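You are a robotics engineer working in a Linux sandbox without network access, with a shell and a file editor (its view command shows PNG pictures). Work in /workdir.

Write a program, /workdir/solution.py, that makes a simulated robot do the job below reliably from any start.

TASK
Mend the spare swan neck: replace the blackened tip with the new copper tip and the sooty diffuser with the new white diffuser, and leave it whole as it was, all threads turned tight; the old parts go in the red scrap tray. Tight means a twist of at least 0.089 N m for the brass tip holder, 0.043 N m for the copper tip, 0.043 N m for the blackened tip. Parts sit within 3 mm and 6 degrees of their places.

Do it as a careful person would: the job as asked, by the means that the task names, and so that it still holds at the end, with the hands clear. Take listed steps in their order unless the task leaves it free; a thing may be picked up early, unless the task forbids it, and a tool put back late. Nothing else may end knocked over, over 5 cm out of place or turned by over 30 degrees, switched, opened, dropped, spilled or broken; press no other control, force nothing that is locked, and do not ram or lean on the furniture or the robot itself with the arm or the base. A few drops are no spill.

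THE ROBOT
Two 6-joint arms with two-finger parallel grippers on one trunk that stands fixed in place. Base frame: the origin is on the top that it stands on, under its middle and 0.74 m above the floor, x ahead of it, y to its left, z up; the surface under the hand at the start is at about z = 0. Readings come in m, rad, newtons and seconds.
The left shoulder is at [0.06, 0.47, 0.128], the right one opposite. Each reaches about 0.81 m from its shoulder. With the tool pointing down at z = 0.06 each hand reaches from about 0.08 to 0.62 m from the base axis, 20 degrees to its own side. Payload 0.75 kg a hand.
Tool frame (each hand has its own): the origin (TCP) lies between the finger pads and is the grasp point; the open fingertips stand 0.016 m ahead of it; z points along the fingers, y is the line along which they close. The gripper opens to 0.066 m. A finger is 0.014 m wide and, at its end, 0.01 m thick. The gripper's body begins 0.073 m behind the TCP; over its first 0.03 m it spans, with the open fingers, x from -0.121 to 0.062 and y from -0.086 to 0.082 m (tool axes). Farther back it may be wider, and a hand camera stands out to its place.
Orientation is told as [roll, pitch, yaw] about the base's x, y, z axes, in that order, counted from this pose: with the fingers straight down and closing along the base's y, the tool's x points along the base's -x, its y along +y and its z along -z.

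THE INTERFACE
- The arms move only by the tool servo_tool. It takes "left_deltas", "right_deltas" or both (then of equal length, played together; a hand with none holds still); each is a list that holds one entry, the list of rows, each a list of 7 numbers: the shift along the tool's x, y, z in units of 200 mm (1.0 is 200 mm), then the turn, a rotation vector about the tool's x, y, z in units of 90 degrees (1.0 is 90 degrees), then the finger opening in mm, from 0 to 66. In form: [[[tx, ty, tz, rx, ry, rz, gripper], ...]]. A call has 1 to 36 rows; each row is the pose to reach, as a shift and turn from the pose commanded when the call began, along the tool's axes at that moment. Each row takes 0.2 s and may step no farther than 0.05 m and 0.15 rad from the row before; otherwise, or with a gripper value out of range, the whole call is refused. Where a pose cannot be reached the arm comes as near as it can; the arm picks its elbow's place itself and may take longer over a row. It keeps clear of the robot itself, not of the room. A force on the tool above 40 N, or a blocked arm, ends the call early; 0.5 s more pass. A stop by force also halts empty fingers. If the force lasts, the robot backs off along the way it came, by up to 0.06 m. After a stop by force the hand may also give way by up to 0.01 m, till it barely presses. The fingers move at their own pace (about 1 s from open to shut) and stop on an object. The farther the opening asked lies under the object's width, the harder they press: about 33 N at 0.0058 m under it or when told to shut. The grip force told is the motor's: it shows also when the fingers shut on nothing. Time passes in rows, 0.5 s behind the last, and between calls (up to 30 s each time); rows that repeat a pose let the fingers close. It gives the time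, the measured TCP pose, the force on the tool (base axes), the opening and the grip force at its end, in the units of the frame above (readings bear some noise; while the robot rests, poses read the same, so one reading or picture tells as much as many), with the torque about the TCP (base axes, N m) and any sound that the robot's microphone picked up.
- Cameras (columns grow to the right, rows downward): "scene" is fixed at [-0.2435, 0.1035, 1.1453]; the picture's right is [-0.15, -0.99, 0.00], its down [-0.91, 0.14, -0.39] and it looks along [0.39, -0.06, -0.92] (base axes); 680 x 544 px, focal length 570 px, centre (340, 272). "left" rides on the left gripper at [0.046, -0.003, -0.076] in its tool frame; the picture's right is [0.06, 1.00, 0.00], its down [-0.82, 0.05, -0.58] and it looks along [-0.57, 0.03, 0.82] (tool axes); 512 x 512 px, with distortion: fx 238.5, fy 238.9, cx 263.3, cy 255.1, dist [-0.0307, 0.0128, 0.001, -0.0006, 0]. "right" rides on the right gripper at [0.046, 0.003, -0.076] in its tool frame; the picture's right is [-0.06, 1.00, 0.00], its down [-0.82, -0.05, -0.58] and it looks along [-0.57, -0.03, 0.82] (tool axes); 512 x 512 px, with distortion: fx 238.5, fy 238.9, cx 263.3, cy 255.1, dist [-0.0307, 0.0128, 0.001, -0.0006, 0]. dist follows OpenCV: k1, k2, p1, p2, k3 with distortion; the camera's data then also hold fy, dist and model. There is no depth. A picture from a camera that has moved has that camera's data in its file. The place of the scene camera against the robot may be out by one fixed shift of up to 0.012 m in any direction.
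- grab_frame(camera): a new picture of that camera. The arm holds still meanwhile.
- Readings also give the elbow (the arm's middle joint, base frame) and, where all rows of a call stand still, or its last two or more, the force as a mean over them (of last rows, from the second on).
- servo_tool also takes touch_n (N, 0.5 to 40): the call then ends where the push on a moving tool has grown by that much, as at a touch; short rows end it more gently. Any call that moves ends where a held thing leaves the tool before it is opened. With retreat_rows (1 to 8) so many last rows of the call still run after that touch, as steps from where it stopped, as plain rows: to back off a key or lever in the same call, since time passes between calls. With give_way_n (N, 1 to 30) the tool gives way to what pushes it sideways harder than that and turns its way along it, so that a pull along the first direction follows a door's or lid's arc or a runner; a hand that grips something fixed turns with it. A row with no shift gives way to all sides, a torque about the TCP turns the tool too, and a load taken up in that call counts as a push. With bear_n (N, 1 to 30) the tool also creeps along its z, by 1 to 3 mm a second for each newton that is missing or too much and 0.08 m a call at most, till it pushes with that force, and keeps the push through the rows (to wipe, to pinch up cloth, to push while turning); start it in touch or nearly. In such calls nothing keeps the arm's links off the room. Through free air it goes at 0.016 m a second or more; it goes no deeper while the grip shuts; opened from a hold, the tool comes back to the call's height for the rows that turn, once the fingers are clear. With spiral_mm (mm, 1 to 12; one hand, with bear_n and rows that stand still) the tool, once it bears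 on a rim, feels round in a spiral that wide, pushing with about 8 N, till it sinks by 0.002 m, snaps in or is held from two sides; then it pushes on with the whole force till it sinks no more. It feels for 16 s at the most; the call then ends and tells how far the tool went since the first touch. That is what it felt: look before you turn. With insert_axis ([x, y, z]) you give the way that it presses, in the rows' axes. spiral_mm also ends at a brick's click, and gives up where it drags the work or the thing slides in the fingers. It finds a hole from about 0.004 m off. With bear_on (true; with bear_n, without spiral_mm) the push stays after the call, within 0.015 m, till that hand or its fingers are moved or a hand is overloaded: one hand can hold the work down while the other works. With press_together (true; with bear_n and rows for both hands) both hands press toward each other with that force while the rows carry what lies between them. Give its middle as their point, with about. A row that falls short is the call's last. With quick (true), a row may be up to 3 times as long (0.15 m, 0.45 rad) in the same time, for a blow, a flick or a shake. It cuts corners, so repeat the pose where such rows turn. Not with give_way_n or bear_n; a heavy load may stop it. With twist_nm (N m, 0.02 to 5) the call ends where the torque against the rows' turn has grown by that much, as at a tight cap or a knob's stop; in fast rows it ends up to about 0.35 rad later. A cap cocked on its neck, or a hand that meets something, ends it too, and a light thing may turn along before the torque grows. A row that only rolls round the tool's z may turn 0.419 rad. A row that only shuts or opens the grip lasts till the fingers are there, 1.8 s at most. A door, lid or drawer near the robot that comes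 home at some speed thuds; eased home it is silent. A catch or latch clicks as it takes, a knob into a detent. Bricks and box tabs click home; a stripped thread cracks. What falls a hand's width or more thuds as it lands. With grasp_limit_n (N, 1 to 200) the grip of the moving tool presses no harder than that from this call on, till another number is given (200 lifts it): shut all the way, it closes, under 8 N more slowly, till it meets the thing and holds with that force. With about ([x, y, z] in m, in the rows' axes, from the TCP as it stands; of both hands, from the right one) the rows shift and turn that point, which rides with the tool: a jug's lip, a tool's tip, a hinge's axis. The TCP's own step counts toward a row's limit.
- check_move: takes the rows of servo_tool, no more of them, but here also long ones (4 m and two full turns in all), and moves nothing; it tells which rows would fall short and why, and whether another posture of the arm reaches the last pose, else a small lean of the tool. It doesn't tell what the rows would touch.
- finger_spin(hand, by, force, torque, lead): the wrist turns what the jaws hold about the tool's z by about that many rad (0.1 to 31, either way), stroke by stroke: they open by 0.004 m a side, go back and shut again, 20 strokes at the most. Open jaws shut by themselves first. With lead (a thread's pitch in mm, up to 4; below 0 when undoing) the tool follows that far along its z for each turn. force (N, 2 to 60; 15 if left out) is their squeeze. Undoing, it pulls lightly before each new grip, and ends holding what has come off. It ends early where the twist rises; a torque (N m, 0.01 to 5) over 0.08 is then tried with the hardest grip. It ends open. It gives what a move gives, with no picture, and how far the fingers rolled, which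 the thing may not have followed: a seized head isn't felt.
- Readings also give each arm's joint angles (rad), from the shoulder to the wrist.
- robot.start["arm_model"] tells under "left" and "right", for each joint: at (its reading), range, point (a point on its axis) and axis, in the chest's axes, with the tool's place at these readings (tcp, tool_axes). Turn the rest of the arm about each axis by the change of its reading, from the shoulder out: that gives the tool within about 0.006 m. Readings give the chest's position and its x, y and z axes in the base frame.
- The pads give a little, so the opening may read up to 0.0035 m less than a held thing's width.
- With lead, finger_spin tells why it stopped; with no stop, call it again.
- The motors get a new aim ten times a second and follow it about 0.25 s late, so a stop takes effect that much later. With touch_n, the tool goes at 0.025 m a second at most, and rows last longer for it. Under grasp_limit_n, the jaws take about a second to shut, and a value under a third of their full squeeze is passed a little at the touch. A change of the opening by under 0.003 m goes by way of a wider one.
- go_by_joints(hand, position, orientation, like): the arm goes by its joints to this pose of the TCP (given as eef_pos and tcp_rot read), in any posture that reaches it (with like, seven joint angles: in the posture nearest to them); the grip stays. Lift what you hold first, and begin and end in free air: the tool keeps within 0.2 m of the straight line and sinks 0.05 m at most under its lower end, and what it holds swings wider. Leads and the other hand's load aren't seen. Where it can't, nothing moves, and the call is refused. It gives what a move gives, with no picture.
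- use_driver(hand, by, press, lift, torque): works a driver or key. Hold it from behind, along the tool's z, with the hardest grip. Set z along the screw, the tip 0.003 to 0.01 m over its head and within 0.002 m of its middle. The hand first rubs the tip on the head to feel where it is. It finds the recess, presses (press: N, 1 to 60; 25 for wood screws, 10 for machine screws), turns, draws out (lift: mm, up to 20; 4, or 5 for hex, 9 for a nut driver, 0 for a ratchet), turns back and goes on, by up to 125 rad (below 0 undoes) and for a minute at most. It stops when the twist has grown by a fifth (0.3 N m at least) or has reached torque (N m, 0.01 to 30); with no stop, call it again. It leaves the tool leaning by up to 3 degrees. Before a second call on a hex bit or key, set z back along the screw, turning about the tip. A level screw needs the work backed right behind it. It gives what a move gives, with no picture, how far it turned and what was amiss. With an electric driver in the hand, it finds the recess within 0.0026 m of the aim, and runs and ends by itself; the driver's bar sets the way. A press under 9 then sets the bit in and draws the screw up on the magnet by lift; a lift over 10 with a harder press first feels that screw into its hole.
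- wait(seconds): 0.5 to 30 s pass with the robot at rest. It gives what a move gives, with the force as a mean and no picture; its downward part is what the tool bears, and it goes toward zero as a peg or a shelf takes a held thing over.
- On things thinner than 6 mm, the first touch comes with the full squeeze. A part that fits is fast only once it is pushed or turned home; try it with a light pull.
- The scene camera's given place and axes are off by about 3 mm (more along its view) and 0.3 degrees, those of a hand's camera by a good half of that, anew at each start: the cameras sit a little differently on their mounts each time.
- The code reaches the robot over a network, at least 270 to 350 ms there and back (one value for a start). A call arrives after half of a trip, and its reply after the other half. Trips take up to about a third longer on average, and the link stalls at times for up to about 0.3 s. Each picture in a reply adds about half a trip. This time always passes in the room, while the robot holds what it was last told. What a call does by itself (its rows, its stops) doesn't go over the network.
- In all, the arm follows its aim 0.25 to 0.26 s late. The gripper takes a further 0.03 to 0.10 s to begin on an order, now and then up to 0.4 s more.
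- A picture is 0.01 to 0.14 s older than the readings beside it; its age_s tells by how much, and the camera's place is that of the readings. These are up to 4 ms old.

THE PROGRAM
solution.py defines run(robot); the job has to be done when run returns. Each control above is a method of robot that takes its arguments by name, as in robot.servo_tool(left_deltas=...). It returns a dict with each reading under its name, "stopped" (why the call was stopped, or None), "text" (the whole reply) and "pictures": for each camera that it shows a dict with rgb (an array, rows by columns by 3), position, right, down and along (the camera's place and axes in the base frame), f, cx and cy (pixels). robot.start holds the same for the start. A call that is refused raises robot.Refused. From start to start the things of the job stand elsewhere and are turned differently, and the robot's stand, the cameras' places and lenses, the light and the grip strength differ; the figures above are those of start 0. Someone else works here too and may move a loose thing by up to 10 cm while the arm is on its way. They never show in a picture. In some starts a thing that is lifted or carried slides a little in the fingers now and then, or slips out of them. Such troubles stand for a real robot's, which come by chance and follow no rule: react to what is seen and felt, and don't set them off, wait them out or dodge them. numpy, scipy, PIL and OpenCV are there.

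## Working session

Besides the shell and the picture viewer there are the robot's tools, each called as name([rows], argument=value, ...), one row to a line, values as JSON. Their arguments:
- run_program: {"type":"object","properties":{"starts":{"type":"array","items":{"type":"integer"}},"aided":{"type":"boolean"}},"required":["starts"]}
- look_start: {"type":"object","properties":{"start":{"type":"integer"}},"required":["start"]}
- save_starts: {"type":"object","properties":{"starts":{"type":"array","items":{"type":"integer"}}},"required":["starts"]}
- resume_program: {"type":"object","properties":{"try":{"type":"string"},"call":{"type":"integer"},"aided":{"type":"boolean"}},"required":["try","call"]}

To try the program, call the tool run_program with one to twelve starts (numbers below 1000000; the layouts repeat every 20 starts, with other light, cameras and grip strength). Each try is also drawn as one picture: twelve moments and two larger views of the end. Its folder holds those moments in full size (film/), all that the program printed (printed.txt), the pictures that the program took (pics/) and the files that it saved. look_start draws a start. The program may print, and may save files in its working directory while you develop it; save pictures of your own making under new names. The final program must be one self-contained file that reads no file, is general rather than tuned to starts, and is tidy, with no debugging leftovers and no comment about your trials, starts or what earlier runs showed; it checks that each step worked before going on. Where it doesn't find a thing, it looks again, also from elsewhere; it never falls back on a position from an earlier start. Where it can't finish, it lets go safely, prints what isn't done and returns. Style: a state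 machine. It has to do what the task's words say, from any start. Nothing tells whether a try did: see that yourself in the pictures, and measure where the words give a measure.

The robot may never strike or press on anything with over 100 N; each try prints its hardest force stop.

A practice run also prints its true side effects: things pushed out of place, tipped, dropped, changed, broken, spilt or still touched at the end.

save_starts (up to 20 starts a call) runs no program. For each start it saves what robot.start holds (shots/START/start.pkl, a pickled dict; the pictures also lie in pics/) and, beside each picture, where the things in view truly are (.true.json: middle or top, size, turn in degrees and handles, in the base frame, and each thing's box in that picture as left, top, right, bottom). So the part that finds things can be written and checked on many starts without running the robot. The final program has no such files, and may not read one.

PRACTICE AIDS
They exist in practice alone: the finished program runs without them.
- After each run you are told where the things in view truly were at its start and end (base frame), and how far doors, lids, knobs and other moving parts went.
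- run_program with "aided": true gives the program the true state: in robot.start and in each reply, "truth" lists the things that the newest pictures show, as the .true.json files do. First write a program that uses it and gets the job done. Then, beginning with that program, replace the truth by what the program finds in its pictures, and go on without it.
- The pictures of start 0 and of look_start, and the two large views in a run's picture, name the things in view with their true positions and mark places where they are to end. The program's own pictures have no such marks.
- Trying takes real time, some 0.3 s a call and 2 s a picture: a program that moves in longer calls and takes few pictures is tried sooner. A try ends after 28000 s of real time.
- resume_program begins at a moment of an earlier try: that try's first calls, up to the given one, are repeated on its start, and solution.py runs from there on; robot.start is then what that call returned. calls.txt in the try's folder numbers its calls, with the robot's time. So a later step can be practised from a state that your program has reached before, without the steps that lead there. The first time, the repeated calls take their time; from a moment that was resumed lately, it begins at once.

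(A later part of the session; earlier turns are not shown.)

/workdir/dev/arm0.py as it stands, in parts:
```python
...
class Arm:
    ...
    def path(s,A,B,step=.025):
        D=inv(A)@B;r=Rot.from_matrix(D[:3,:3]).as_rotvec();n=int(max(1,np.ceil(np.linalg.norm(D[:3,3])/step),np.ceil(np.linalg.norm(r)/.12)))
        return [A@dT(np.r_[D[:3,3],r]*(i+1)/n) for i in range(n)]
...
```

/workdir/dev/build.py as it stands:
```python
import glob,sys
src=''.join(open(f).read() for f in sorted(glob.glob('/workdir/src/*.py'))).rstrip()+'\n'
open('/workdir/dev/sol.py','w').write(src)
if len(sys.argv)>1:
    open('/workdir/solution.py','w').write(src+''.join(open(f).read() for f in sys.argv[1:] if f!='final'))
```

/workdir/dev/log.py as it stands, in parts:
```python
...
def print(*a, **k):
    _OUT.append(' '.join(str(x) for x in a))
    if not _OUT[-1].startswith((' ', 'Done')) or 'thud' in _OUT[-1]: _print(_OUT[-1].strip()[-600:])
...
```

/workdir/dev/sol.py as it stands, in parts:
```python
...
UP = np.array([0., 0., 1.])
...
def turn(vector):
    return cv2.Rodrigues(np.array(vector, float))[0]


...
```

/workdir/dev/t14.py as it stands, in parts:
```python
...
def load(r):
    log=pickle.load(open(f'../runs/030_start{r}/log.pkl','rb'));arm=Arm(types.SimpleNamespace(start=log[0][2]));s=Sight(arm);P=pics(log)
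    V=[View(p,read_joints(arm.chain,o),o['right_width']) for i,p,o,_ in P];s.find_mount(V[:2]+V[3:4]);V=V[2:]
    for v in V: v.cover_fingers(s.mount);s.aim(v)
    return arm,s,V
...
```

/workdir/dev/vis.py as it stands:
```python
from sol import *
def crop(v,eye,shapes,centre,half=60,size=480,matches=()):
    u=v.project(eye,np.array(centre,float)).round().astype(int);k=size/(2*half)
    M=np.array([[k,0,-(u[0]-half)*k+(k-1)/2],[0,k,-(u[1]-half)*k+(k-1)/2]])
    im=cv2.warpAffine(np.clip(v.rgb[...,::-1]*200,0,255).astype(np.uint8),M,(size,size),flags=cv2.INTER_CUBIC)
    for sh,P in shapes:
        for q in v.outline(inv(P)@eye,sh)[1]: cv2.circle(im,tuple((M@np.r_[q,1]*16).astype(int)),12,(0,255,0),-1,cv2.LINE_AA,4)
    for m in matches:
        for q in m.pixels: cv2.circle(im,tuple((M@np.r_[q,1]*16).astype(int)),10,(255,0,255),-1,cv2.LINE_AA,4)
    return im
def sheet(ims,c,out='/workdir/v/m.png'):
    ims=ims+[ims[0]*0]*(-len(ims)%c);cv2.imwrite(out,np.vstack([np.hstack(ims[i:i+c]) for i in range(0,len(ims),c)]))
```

run_program(starts=[1844,1865,1886,1907,1928,1949,1970,1991,2012,2033,2054,2075], aided=false)

```text
start 1844: the program ran to its end; ended at 1178 s after 557 calls; force stops 0; side effects: none; picture: runs/068_start1844/film.png
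truly, at the start (base frame, m): swan neck holder middle [0.226, -0.046, 0.075], turned -75.0 degrees; white diffuser middle [0.145, -0.201, 0.028], turned -109.0 degrees; copper tip middle [0.038, -0.262, 0.015], turned -25.0 degrees; nickel gas shroud middle [0.233, -0.072, 0.154], turned -75.0 degrees; blackened tip middle [0.233, -0.072, 0.179], turned -75.0 degrees; red scrap tray top [0.126, 0.138, 0.004], turned -86.0 degrees; spares board middle [0.135, -0.227, 0.013], turned -109.0 degrees; neck leaflet middle [0.45, -0.092, 0.133], turned -86.0 degrees
truly, at the end (base frame, m): swan neck holder middle [0.226, -0.046, 0.075], turned -75.0 degrees; nickel gas shroud middle [0.231, -0.072, 0.155], turned -70.0 degrees; blackened tip middle [0.124, 0.147, 0.009], turned -9.0 degrees; sooty diffuser middle [0.13, 0.123, 0.012], turned -58.0 degrees; red scrap tray top [0.125, 0.14, 0.004], turned -86.0 degrees; spares board middle [0.135, -0.227, 0.013], turned -109.0 degrees; neck leaflet middle [0.45, -0.092, 0.133], turned -86.0 degrees
Done: take the shroud off
Done: tighten the holder, so that it stays when the tip is undone
Done: scrap the blackened tip
Done: take the holder off
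Done: scrap the sooty diffuser
Done: fit the white diffuser
Done: screw the holder on
Done: screw the copper tip in
Done: push the shroud on

start 1865: the program ran to its end; ended at 1158 s after 543 calls; force stops 0; side effects: none; picture: runs/068_start1865/film.png
truly, at the start (base frame, m): swan neck holder middle [0.22, -0.056, 0.075], turned -85.0 degrees; white diffuser middle [0.143, -0.214, 0.028], turned -107.0 degrees; copper tip middle [0.127, -0.135, 0.015], turned 86.0 degrees; nickel gas shroud middle [0.222, -0.082, 0.154], turned -85.0 degrees; red scrap tray top [0.153, 0.133, 0.004], turned -71.0 degrees; spares board middle [0.134, -0.241, 0.013], turned -107.0 degrees; neck leaflet middle [0.422, -0.091, 0.133], turned -97.0 degrees
truly, at the end (base frame, m): swan neck holder middle [0.22, -0.056, 0.075], turned -86.0 degrees; nickel gas shroud middle [0.223, -0.082, 0.154], turned -86.0 degrees; blackened tip middle [0.146, 0.143, 0.009], turned -7.0 degrees; sooty diffuser middle [0.16, 0.121, 0.012], turned -68.0 degrees; red scrap tray top [0.153, 0.136, 0.004], turned -71.0 degrees; spares board middle [0.134, -0.241, 0.013], turned -107.0 degrees; neck leaflet middle [0.422, -0.091, 0.133], turned -97.0 degrees
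Done: take the shroud off
Done: tighten the holder, so that it stays when the tip is undone
Done: scrap the blackened tip
Done: take the holder off
Done: scrap the sooty diffuser
Done: fit the white diffuser
Done: screw the holder on
Done: screw the copper tip in
Done: push the shroud on

start 1886: the program ran to its end; ended at 1146 s after 555 calls; force stops 0; side effects: none; picture: runs/068_start1886/film.png
truly, at the start (base frame, m): swan neck holder middle [0.181, -0.037, 0.075], turned -45.0 degrees; white diffuser middle [0.141, -0.251, 0.028], turned -107.0 degrees; copper tip middle [0.222, -0.339, 0.015], turned -68.0 degrees; nickel gas shroud middle [0.2, -0.055, 0.154], turned -45.0 degrees; red scrap tray top [0.167, 0.16, 0.004], turned -86.0 degrees; spares board middle [0.133, -0.278, 0.013], turned -107.0 degrees
truly, at the end (base frame, m): swan neck holder middle [0.181, -0.037, 0.075], turned -45.0 degrees; nickel gas shroud middle [0.2, -0.055, 0.154], turned -45.0 degrees; blackened tip middle [0.164, 0.173, 0.009], turned -11.0 degrees; sooty diffuser middle [0.171, 0.146, 0.012], turned -34.0 degrees; red scrap tray top [0.167, 0.163, 0.004], turned -86.0 degrees; spares board middle [0.133, -0.278, 0.013], turned -107.0 degrees; neck leaflet middle [0.435, -0.031, 0.133], turned -78.0 degrees
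Done: take the shroud off
Done: tighten the holder, so that it stays when the tip is undone
Done: scrap the blackened tip
Done: take the holder off
Done: scrap the sooty diffuser
Done: fit the white diffuser
Done: screw the holder on
Done: screw the copper tip in
Done: push the shroud on

start 1907: the program ran to its end; ended at 1295 s after 585 calls; force stops 0; side effects: none; picture: runs/068_start1907/film.png
truly, at the start (base frame, m): swan neck holder middle [0.183, -0.07, 0.075], turned -78.0 degrees; white diffuser middle [0.129, -0.233, 0.028], turned -83.0 degrees; copper tip middle [0.205, -0.198, 0.015], turned 97.0 degrees; nickel gas shroud middle [0.189, -0.096, 0.154], turned -78.0 degrees; blackened tip middle [0.189, -0.096, 0.179], turned -78.0 degrees; red scrap tray top [0.148, 0.121, 0.004], turned -83.0 degrees; spares board middle [0.132, -0.261, 0.013], turned -83.0 degrees; neck leaflet middle [0.42, -0.067, 0.133], turned -103.0 degrees
truly, at the end (base frame, m): swan neck holder middle [0.183, -0.07, 0.075], turned -78.0 degrees; copper tip middle [0.189, -0.096, 0.179], turned 3.0 degrees; nickel gas shroud middle [0.189, -0.096, 0.154], turned -66.0 degrees; blackened tip middle [0.144, 0.13, 0.009], turned -10.0 degrees; sooty diffuser middle [0.152, 0.105, 0.012], turned -56.0 degrees; red scrap tray top [0.148, 0.124, 0.004], turned -83.0 degrees; spares board middle [0.132, -0.261, 0.013], turned -83.0 degrees; neck leaflet middle [0.42, -0.067, 0.133], turned -103.0 degrees
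park: the part has slipped out of the fingers
park: the shroud does not stand where it was put
Done: take the shroud off
Done: tighten the holder, so that it stays when the tip is undone
Done: scrap the blackened tip
Done: take the holder off
Done: scrap the sooty diffuser
Done: fit the white diffuser
Done: screw the holder on
Done: screw the copper tip in
Done: push the shroud on

start 1928: the program ran to its end; ended at 1134 s after 541 calls; force stops 0; side effects: none; picture: runs/068_start1928/film.png
truly, at the start (base frame, m): swan neck holder middle [0.188, -0.036, 0.075], turned -65.0 degrees; white diffuser middle [0.158, -0.193, 0.028], turned -94.0 degrees; copper tip middle [0.052, -0.332, 0.015], turned 20.0 degrees; nickel gas shroud middle [0.199, -0.06, 0.154], turned -65.0 degrees; blackened tip middle [0.199, -0.06, 0.179], turned -65.0 degrees; red scrap tray top [0.13, 0.143, 0.004], turned -92.0 degrees; spares board middle [0.156, -0.221, 0.013], turned -94.0 degrees
truly, at the end (base frame, m): swan neck holder middle [0.188, -0.036, 0.075], turned -65.0 degrees; copper tip middle [0.199, -0.06, 0.179], turned 176.0 degrees; nickel gas shroud middle [0.198, -0.06, 0.155], turned -65.0 degrees; blackened tip middle [0.129, 0.157, 0.009], turned -8.0 degrees; sooty diffuser middle [0.129, 0.126, 0.012], turned -53.0 degrees; red scrap tray top [0.13, 0.146, 0.004], turned -92.0 degrees; spares board middle [0.156, -0.221, 0.013], turned -94.0 degrees; neck leaflet middle [0.454, -0.046, 0.133], turned -85.0 degrees
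Done: take the shroud off
Done: tighten the holder, so that it stays when the tip is undone
Done: scrap the blackened tip
Done: take the holder off
Done: scrap the sooty diffuser
Done: fit the white diffuser
Done: screw the holder on
Done: screw the copper tip in
Done: push the shroud on

start 1949: the program ran to its end; ended at 1424 s after 621 calls; force stops 0; side effects: none; picture: runs/068_start1949/film.png
truly, at the start (base frame, m): swan neck holder middle [0.174, -0.059, 0.075], turned -112.0 degrees; white diffuser middle [0.167, -0.218, 0.028], turned -91.0 degrees; copper tip middle [0.088, -0.199, 0.015], turned 81.0 degrees; nickel gas shroud middle [0.164, -0.084, 0.154], turned -112.0 degrees; blackened tip middle [0.164, -0.084, 0.179], turned -112.0 degrees; red scrap tray top [0.112, 0.154, 0.004], turned -112.0 degrees; spares board middle [0.166, -0.246, 0.013], turned -91.0 degrees; neck leaflet middle [0.448, -0.074, 0.133], turned -81.0 degrees
truly, at the end (base frame, m): swan neck holder middle [0.174, -0.059, 0.075], turned -112.0 degrees; copper tip middle [0.164, -0.084, 0.179], turned -141.0 degrees; nickel gas shroud middle [0.165, -0.084, 0.154], turned -113.0 degrees; blackened tip middle [0.119, 0.164, 0.009], turned -5.0 degrees; sooty diffuser middle [0.106, 0.141, 0.012], turned -101.0 degrees; red scrap tray top [0.112, 0.157, 0.004], turned -112.0 degrees; spares board middle [0.166, -0.246, 0.013], turned -91.0 degrees; neck leaflet middle [0.448, -0.074, 0.133], turned -81.0 degrees
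Done: take the shroud off
Done: tighten the holder, so that it stays when the tip is undone
Done: scrap the blackened tip
Done: take the holder off
Done: scrap the sooty diffuser
Done: fit the white diffuser
Done: screw the holder on
Done: screw the copper tip in
Done: push the shroud on

start 1970: the program ran to its end; ended at 1435 s after 682 calls; force stops 0; side effects: none; picture: runs/068_start1970/film.png
truly, at the start (base frame, m): swan neck holder middle [0.209, -0.039, 0.075], turned -86.0 degrees; white diffuser middle [0.112, -0.216, 0.028], turned -85.0 degrees; copper tip middle [0.072, -0.27, 0.015], turned 80.0 degrees; nickel gas shroud middle [0.211, -0.065, 0.154], turned -86.0 degrees; red scrap tray top [0.105, 0.138, 0.004], turned -103.0 degrees; spares board middle [0.115, -0.244, 0.013], turned -85.0 degrees; neck leaflet middle [0.433, -0.071, 0.133], turned -97.0 degrees
truly, at the end (base frame, m): swan neck holder middle [0.209, -0.039, 0.075], turned -86.0 degrees; nickel gas shroud middle [0.211, -0.065, 0.154], turned -88.0 degrees; blackened tip middle [0.107, 0.151, 0.009], turned -5.0 degrees; sooty diffuser middle [0.1, 0.127, 0.012], turned -65.0 degrees; red scrap tray top [0.105, 0.141, 0.004], turned -103.0 degrees; spares board middle [0.114, -0.244, 0.013], turned -85.0 degrees; neck leaflet middle [0.433, -0.071, 0.133], turned -97.0 degrees
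Done: move the copper tip, which the board could knock over
Done: take the shroud off
Done: tighten the holder, so that it stays when the tip is undone
Done: scrap the blackened tip
Done: take the holder off
Done: scrap the sooty diffuser
Done: fit the white diffuser
Done: screw the holder on
Done: screw the copper tip in
Done: push the shroud on

start 1991: the program ran to its end; ended at 1164 s after 539 calls; force stops 0; side effects: none; picture: runs/068_start1991/film.png
truly, at the start (base frame, m): swan neck holder middle [0.259, -0.042, 0.075], turned -88.0 degrees; white diffuser middle [0.183, -0.225, 0.028], turned -121.0 degrees; copper tip middle [0.123, -0.095, 0.015], turned 23.0 degrees; nickel gas shroud middle [0.26, -0.069, 0.154], turned -88.0 degrees; blackened tip middle [0.26, -0.069, 0.179], turned -88.0 degrees; red scrap tray top [0.163, 0.144, 0.004], turned -90.0 degrees; spares board middle [0.169, -0.249, 0.013], turned -121.0 degrees; neck leaflet middle [0.446, -0.051, 0.133], turned -86.0 degrees
truly, at the end (base frame, m): swan neck holder middle [0.26, -0.043, 0.075], turned -89.0 degrees; copper tip middle [0.261, -0.07, 0.179], turned 168.0 degrees; nickel gas shroud middle [0.261, -0.07, 0.154], turned -88.0 degrees; blackened tip middle [0.162, 0.153, 0.009], turned -8.0 degrees; sooty diffuser middle [0.164, 0.128, 0.012], turned -72.0 degrees; red scrap tray top [0.163, 0.146, 0.004], turned -90.0 degrees; spares board middle [0.169, -0.249, 0.013], turned -121.0 degrees; neck leaflet middle [0.446, -0.051, 0.133], turned -86.0 degrees
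Done: take the shroud off
Done: tighten the holder, so that it stays when the tip is undone
Done: scrap the blackened tip
Done: take the holder off
Done: scrap the sooty diffuser
Done: fit the white diffuser
Done: screw the holder on
Done: screw the copper tip in
Done: push the shroud on

start 2012: the program ran to its end; ended at 1129 s after 539 calls; force stops 0; side effects: none; picture: runs/068_start2012/film.png
truly, at the start (base frame, m): swan neck holder middle [0.24, -0.063, 0.075], turned -109.0 degrees; white diffuser middle [0.127, -0.223, 0.028], turned -86.0 degrees; copper tip middle [0.114, -0.117, 0.015], turned -30.0 degrees; nickel gas shroud middle [0.231, -0.088, 0.154], turned -109.0 degrees; blackened tip middle [0.231, -0.088, 0.179], turned -109.0 degrees; red scrap tray top [0.107, 0.136, 0.004], turned -91.0 degrees; neck leaflet middle [0.458, -0.093, 0.133], turned -93.0 degrees; spares board middle [0.128, -0.251, 0.013], turned -86.0 degrees
truly, at the end (base frame, m): swan neck holder middle [0.24, -0.063, 0.075], turned -109.0 degrees; copper tip middle [0.231, -0.088, 0.179], turned 90.0 degrees; nickel gas shroud middle [0.231, -0.088, 0.154], turned -109.0 degrees; blackened tip middle [0.106, 0.149, 0.009], turned -6.0 degrees; sooty diffuser middle [0.106, 0.121, 0.012], turned -91.0 degrees; red scrap tray top [0.107, 0.139, 0.004], turned -91.0 degrees; spares board middle [0.128, -0.251, 0.013], turned -86.0 degrees; neck leaflet middle [0.458, -0.093, 0.133], turned -93.0 degrees
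Done: take the shroud off
Done: tighten the holder, so that it stays when the tip is undone
Done: scrap the blackened tip
Done: take the holder off
Done: scrap the sooty diffuser
Done: fit the white diffuser
Done: screw the holder on
Done: screw the copper tip in
Done: push the shroud on

start 2033: the program ran to its end; ended at 1147 s after 541 calls; force stops 0; side effects: none; picture: runs/068_start2033/film.png
truly, at the start (base frame, m): swan neck holder middle [0.216, -0.061, 0.075], turned -39.0 degrees; white diffuser middle [0.106, -0.211, 0.028], turned -88.0 degrees; copper tip middle [0.203, -0.233, 0.015], turned -65.0 degrees; nickel gas shroud middle [0.237, -0.077, 0.154], turned -39.0 degrees; blackened tip middle [0.237, -0.077, 0.179], turned -39.0 degrees; red scrap tray top [0.109, 0.137, 0.004], turned -80.0 degrees; neck leaflet middle [0.483, -0.058, 0.133], turned -87.0 degrees; spares board middle [0.107, -0.239, 0.013], turned -88.0 degrees
truly, at the end (base frame, m): swan neck holder middle [0.216, -0.061, 0.075], turned -39.0 degrees; nickel gas shroud middle [0.237, -0.078, 0.154], turned -39.0 degrees; blackened tip middle [0.105, 0.146, 0.009], turned -4.0 degrees; sooty diffuser middle [0.112, 0.118, 0.012], turned -20.0 degrees; red scrap tray top [0.109, 0.138, 0.004], turned -80.0 degrees; spares board middle [0.107, -0.239, 0.013], turned -88.0 degrees; neck leaflet middle [0.483, -0.058, 0.133], turned -87.0 degrees
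Done: take the shroud off
Done: tighten the holder, so that it stays when the tip is undone
Done: scrap the blackened tip
Done: take the holder off
Done: scrap the sooty diffuser
Done: fit the white diffuser
Done: screw the holder on
Done: screw the copper tip in
Done: push the shroud on

start 2054: the program ran to its end; ended at 1151 s after 543 calls; force stops 0; side effects: none; picture: runs/068_start2054/film.png
truly, at the start (base frame, m): swan neck holder middle [0.158, -0.079, 0.075], turned -65.0 degrees; white diffuser middle [0.101, -0.259, 0.028], turned -68.0 degrees; copper tip middle [0.021, -0.265, 0.015], turned -54.0 degrees; nickel gas shroud middle [0.169, -0.104, 0.154], turned -65.0 degrees; red scrap tray top [0.119, 0.102, 0.004], turned -94.0 degrees; neck leaflet middle [0.398, -0.083, 0.133], turned -93.0 degrees; spares board middle [0.112, -0.284, 0.013], turned -68.0 degrees
truly, at the end (base frame, m): swan neck holder middle [0.158, -0.079, 0.075], turned -65.0 degrees; nickel gas shroud middle [0.169, -0.104, 0.154], turned -61.0 degrees; blackened tip middle [0.119, 0.112, 0.009], turned -7.0 degrees; sooty diffuser middle [0.119, 0.086, 0.012], turned -54.0 degrees; red scrap tray top [0.119, 0.105, 0.004], turned -94.0 degrees; spares board middle [0.112, -0.284, 0.013], turned -68.0 degrees; neck leaflet middle [0.398, -0.083, 0.133], turned -93.0 degrees
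Done: take the shroud off
Done: tighten the holder, so that it stays when the tip is undone
Done: scrap the blackened tip
Done: take the holder off
Done: scrap the sooty diffuser
Done: fit the white diffuser
Done: screw the holder on
Done: screw the copper tip in
Done: push the shroud on

start 2075: the program ran to its end; ended at 1255 s after 591 calls; force stops 0; side effects: none; picture: runs/068_start2075/film.png
truly, at the start (base frame, m): swan neck holder middle [0.186, -0.061, 0.075], turned -33.0 degrees; white diffuser middle [0.141, -0.213, 0.028], turned -82.0 degrees; nickel gas shroud middle [0.208, -0.076, 0.154], turned -33.0 degrees; red scrap tray top [0.169, 0.146, 0.004], turned -97.0 degrees; spares board middle [0.145, -0.24, 0.013], turned -82.0 degrees
truly, at the end (base frame, m): swan neck holder middle [0.186, -0.061, 0.075], turned -33.0 degrees; nickel gas shroud middle [0.208, -0.076, 0.154], turned -34.0 degrees; blackened tip middle [0.17, 0.16, 0.009], turned -12.0 degrees; sooty diffuser middle [0.168, 0.126, 0.012], turned -24.0 degrees; red scrap tray top [0.169, 0.151, 0.004], turned -97.0 degrees; spares board middle [0.145, -0.24, 0.013], turned -82.0 degrees; neck leaflet middle [0.421, -0.053, 0.133], turned -91.0 degrees
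Done: take the shroud off
Done: tighten the holder, so that it stays when the tip is undone
Done: scrap the blackened tip
Done: take the holder off
Done: scrap the sooty diffuser
Done: fit the white diffuser
Done: screw the holder on
Done: screw the copper tip in
Done: push the shroud on
```

```bash
cd /workdir/dev; python3 build.py; cat > t82.py <<'E'
from rp import *
import glob
for d in sorted(glob.glob('/workdir/runs/0[56]*_*')):
    if not os.path.exists(d+'/detail.txt') or 'Done: push' not in open(d+'/detail.txt').read(): continue
    L=pickle.load(open(d+'/log.pkl','rb'));T={};T0={}
    for n,kw,o in L:
        for t in o.get('truth',[]):
            if 'centre' in t and 'tilt' in t: T[t['name'][:5]]=t; T0.setdefault(t['name'][:5],t)
    if 'nicke' not in T: continue
    s,n,s0,n0=T['nicke'],T['swan '],T0['nicke'],T0['swan ']
    rel=lambda s,n: turn(-UP*np.radians(n['yaw']))@(np.array(s['centre'])-n['centre'])
    k=[i for i,(_,_,o) in enumerate(L) if o.get('heard')=='snap']
    print(os.path.basename(d),s['centre'],s['tilt'],'off',(turn(UP*np.radians(n['yaw']))@(rel(s,n)-rel(s0,n0)))*1000,'snap',k[-1:],len(L))
E
python3 t82.py | tail -50; python3 - <<'E'
import cv2,glob,numpy as np
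ims=[]
for s in (1844,1928,1865):
    for f in sorted(glob.glob(f'/workdir/runs/068_start{s}/pics/*_right.png'))[-2:]:
        im=cv2.imread(f)[90:270,170:350]; im=cv2.resize(im,(420,420),interpolation=cv2.INTER_CUBIC); cv2.putText(im,str(s),(5,20),0,.7,(0,255,255),2); ims.append(im)
cv2.imwrite('/workdir/v/s.png',np.vstack([np.hstack(ims[0::2]),np.hstack(ims[1::2])]))
E
```

```text
056_start773 [0.237, -0.078, 0.154] 1 off [-0. -1.  0.] snap [585] 595
056_start794 [0.169, -0.103, 0.154] 0 off [0. 0. 0.] snap [553] 563
056_start815 [0.208, -0.076, 0.154] 0 off [0. 0. 0.] snap [802] 812
056_start857 [0.223, -0.075, 0.154] 1 off [ 0.3  -0.65  0.  ] snap [757] 767
056_start878 [0.217, -0.059, 0.154] 0 off [ 0. -1.  0.] snap [751] 761
056_start899 [0.181, -0.093, 0.154] 0 off [ 1. -0.  0.] snap [568] 579
056_start920 [0.2, -0.087, 0.154] 0 off [0. 0. 0.] snap [507] 517
057_start1004 [0.233, -0.071, 0.155] 0 off [0. 1. 1.] snap [541] 550
057_start1025 [0.222, -0.082, 0.154] 0 off [0. 0. 0.] snap [562] 572
057_start1046 [0.2, -0.054, 0.155] 1 off [-0.  1.  1.] snap [568] 578
057_start1067 [0.189, -0.096, 0.154] 0 off [-1.  0.  0.] snap [592] 602
057_start1088 [0.2, -0.06, 0.154] 0 off [ 1. -0.  0.] snap [948] 958
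057_start941 [0.168, -0.09, 0.154] 0 off [0. 0. 0.] snap [634] 644
057_start962 [0.177, -0.078, 0.154] 2 off [ 1. -0.  0.] snap [862] 872
057_start983 [0.159, -0.079, 0.154] 0 off [0. 0. 0.] snap [740] 750
060_start1193 [0.237, -0.079, 0.154] 1 off [-0. -2.  0.] snap [535] 546
060_start1277 [0.223, -0.074, 0.154] 1 off [0. 0. 0.] snap [568] 579
060_start1298 [0.218, -0.059, 0.154] 0 off [ 0. -1.  0.] snap [524] 536
060_start1361 [0.168, -0.091, 0.154] 0 off [0.39 0.26 0.  ] snap [790] 801
061_start1109 [0.164, -0.084, 0.154] 1 off [0. 1. 0.] snap [605] 617
064_start1382 [0.176, -0.078, 0.154] 1 off [0. 0. 0.] snap [595] 606
064_start1424 [0.233, -0.071, 0.155] 1 off [0. 1. 1.] snap [555] 565
064_start1445 [0.223, -0.082, 0.154] 0 off [1. 0. 0.] snap [503] 514
064_start1466 [0.2, -0.056, 0.154] 0 off [ 0. -1.  0.] snap [835] 847
064_start1487 [0.189, -0.095, 0.154] 1 off [-1. -1.  0.] snap [718] 730
064_start1508 [0.199, -0.06, 0.154] 0 off [0. 0. 0.] snap [864] 876
064_start1571 [0.26, -0.069, 0.154] 0 off [-1.  1.  0.] snap [519] 530
```

View /workdir/v/s.png

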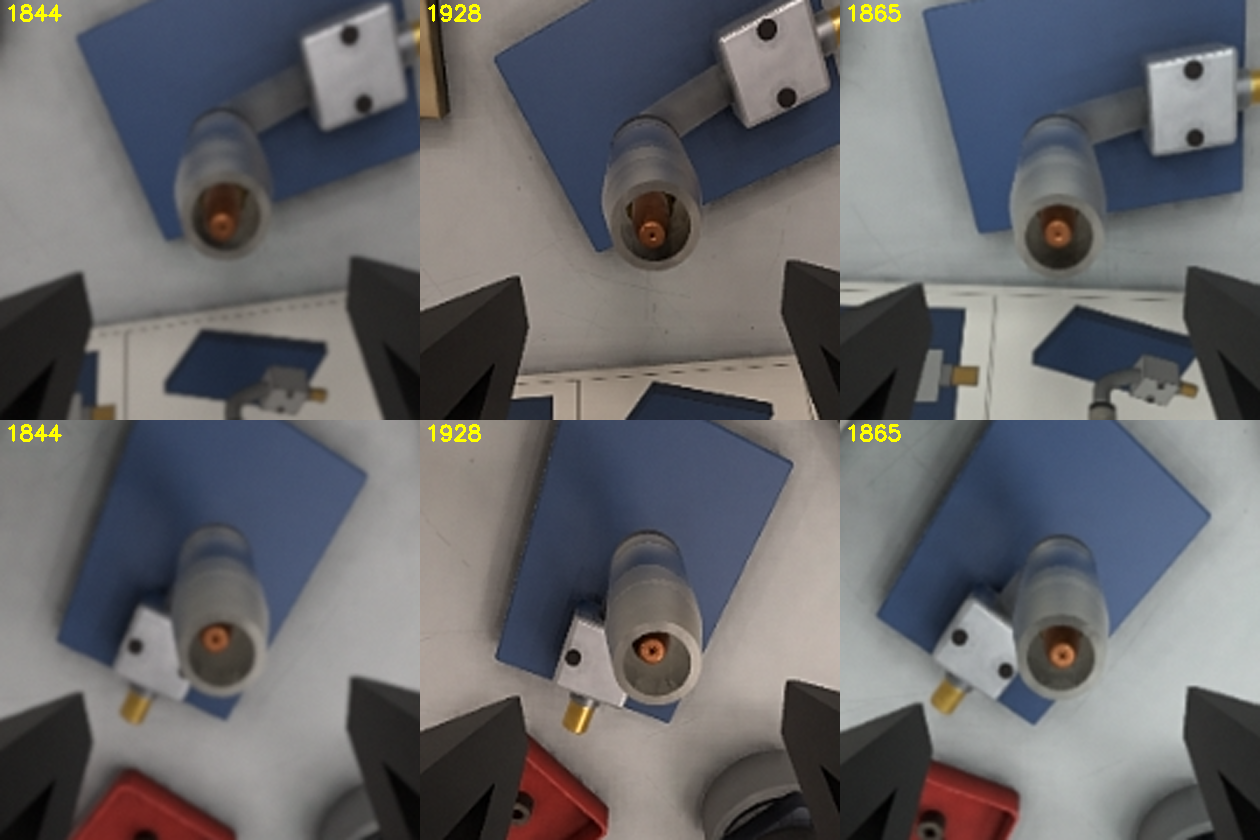

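View /workdir/runs/068_start1907/film.png

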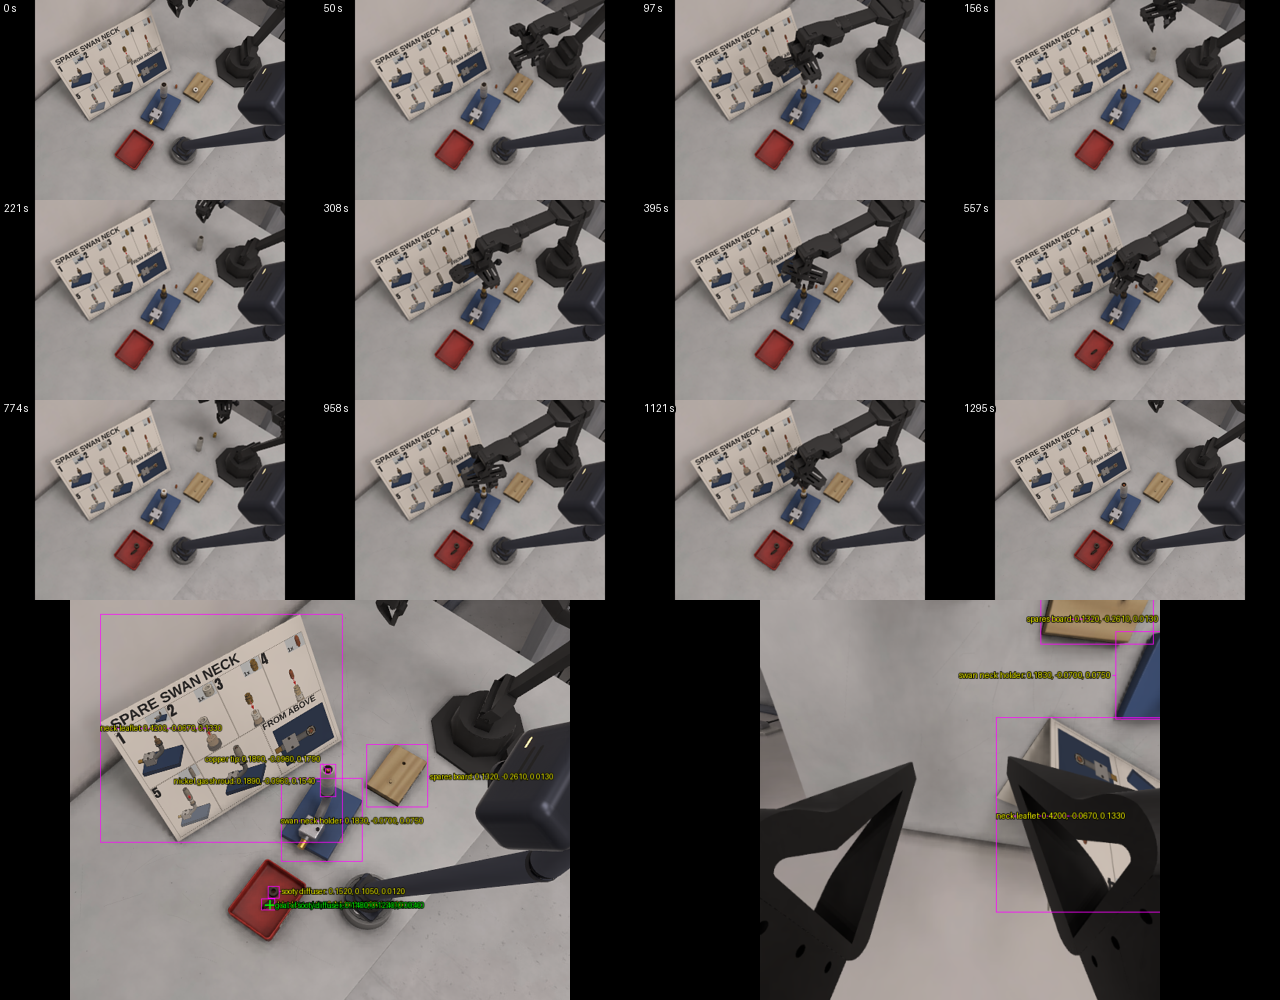

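```bash
cd /workdir; python3 - <<'E'
import cv2,glob,numpy as np
ims=[]
for d in sorted(glob.glob('/workdir/runs/068_start*')):
    f=sorted(glob.glob(d+'/pics/*_right.png'))[-2]
    im=cv2.imread(f)[90:270,170:350]; im=cv2.resize(im,(300,300),interpolation=cv2.INTER_CUBIC); cv2.putText(im,d[-4:],(5,20),0,.7,(0,255,255),2); ims.append(im)
cv2.imwrite('/workdir/v/s.png',np.vstack([np.hstack(ims[i:i+4]) for i in (0,4,8)]))
E
cmp solution.py dev/solution_068.txt
```

```text
(no output)
```

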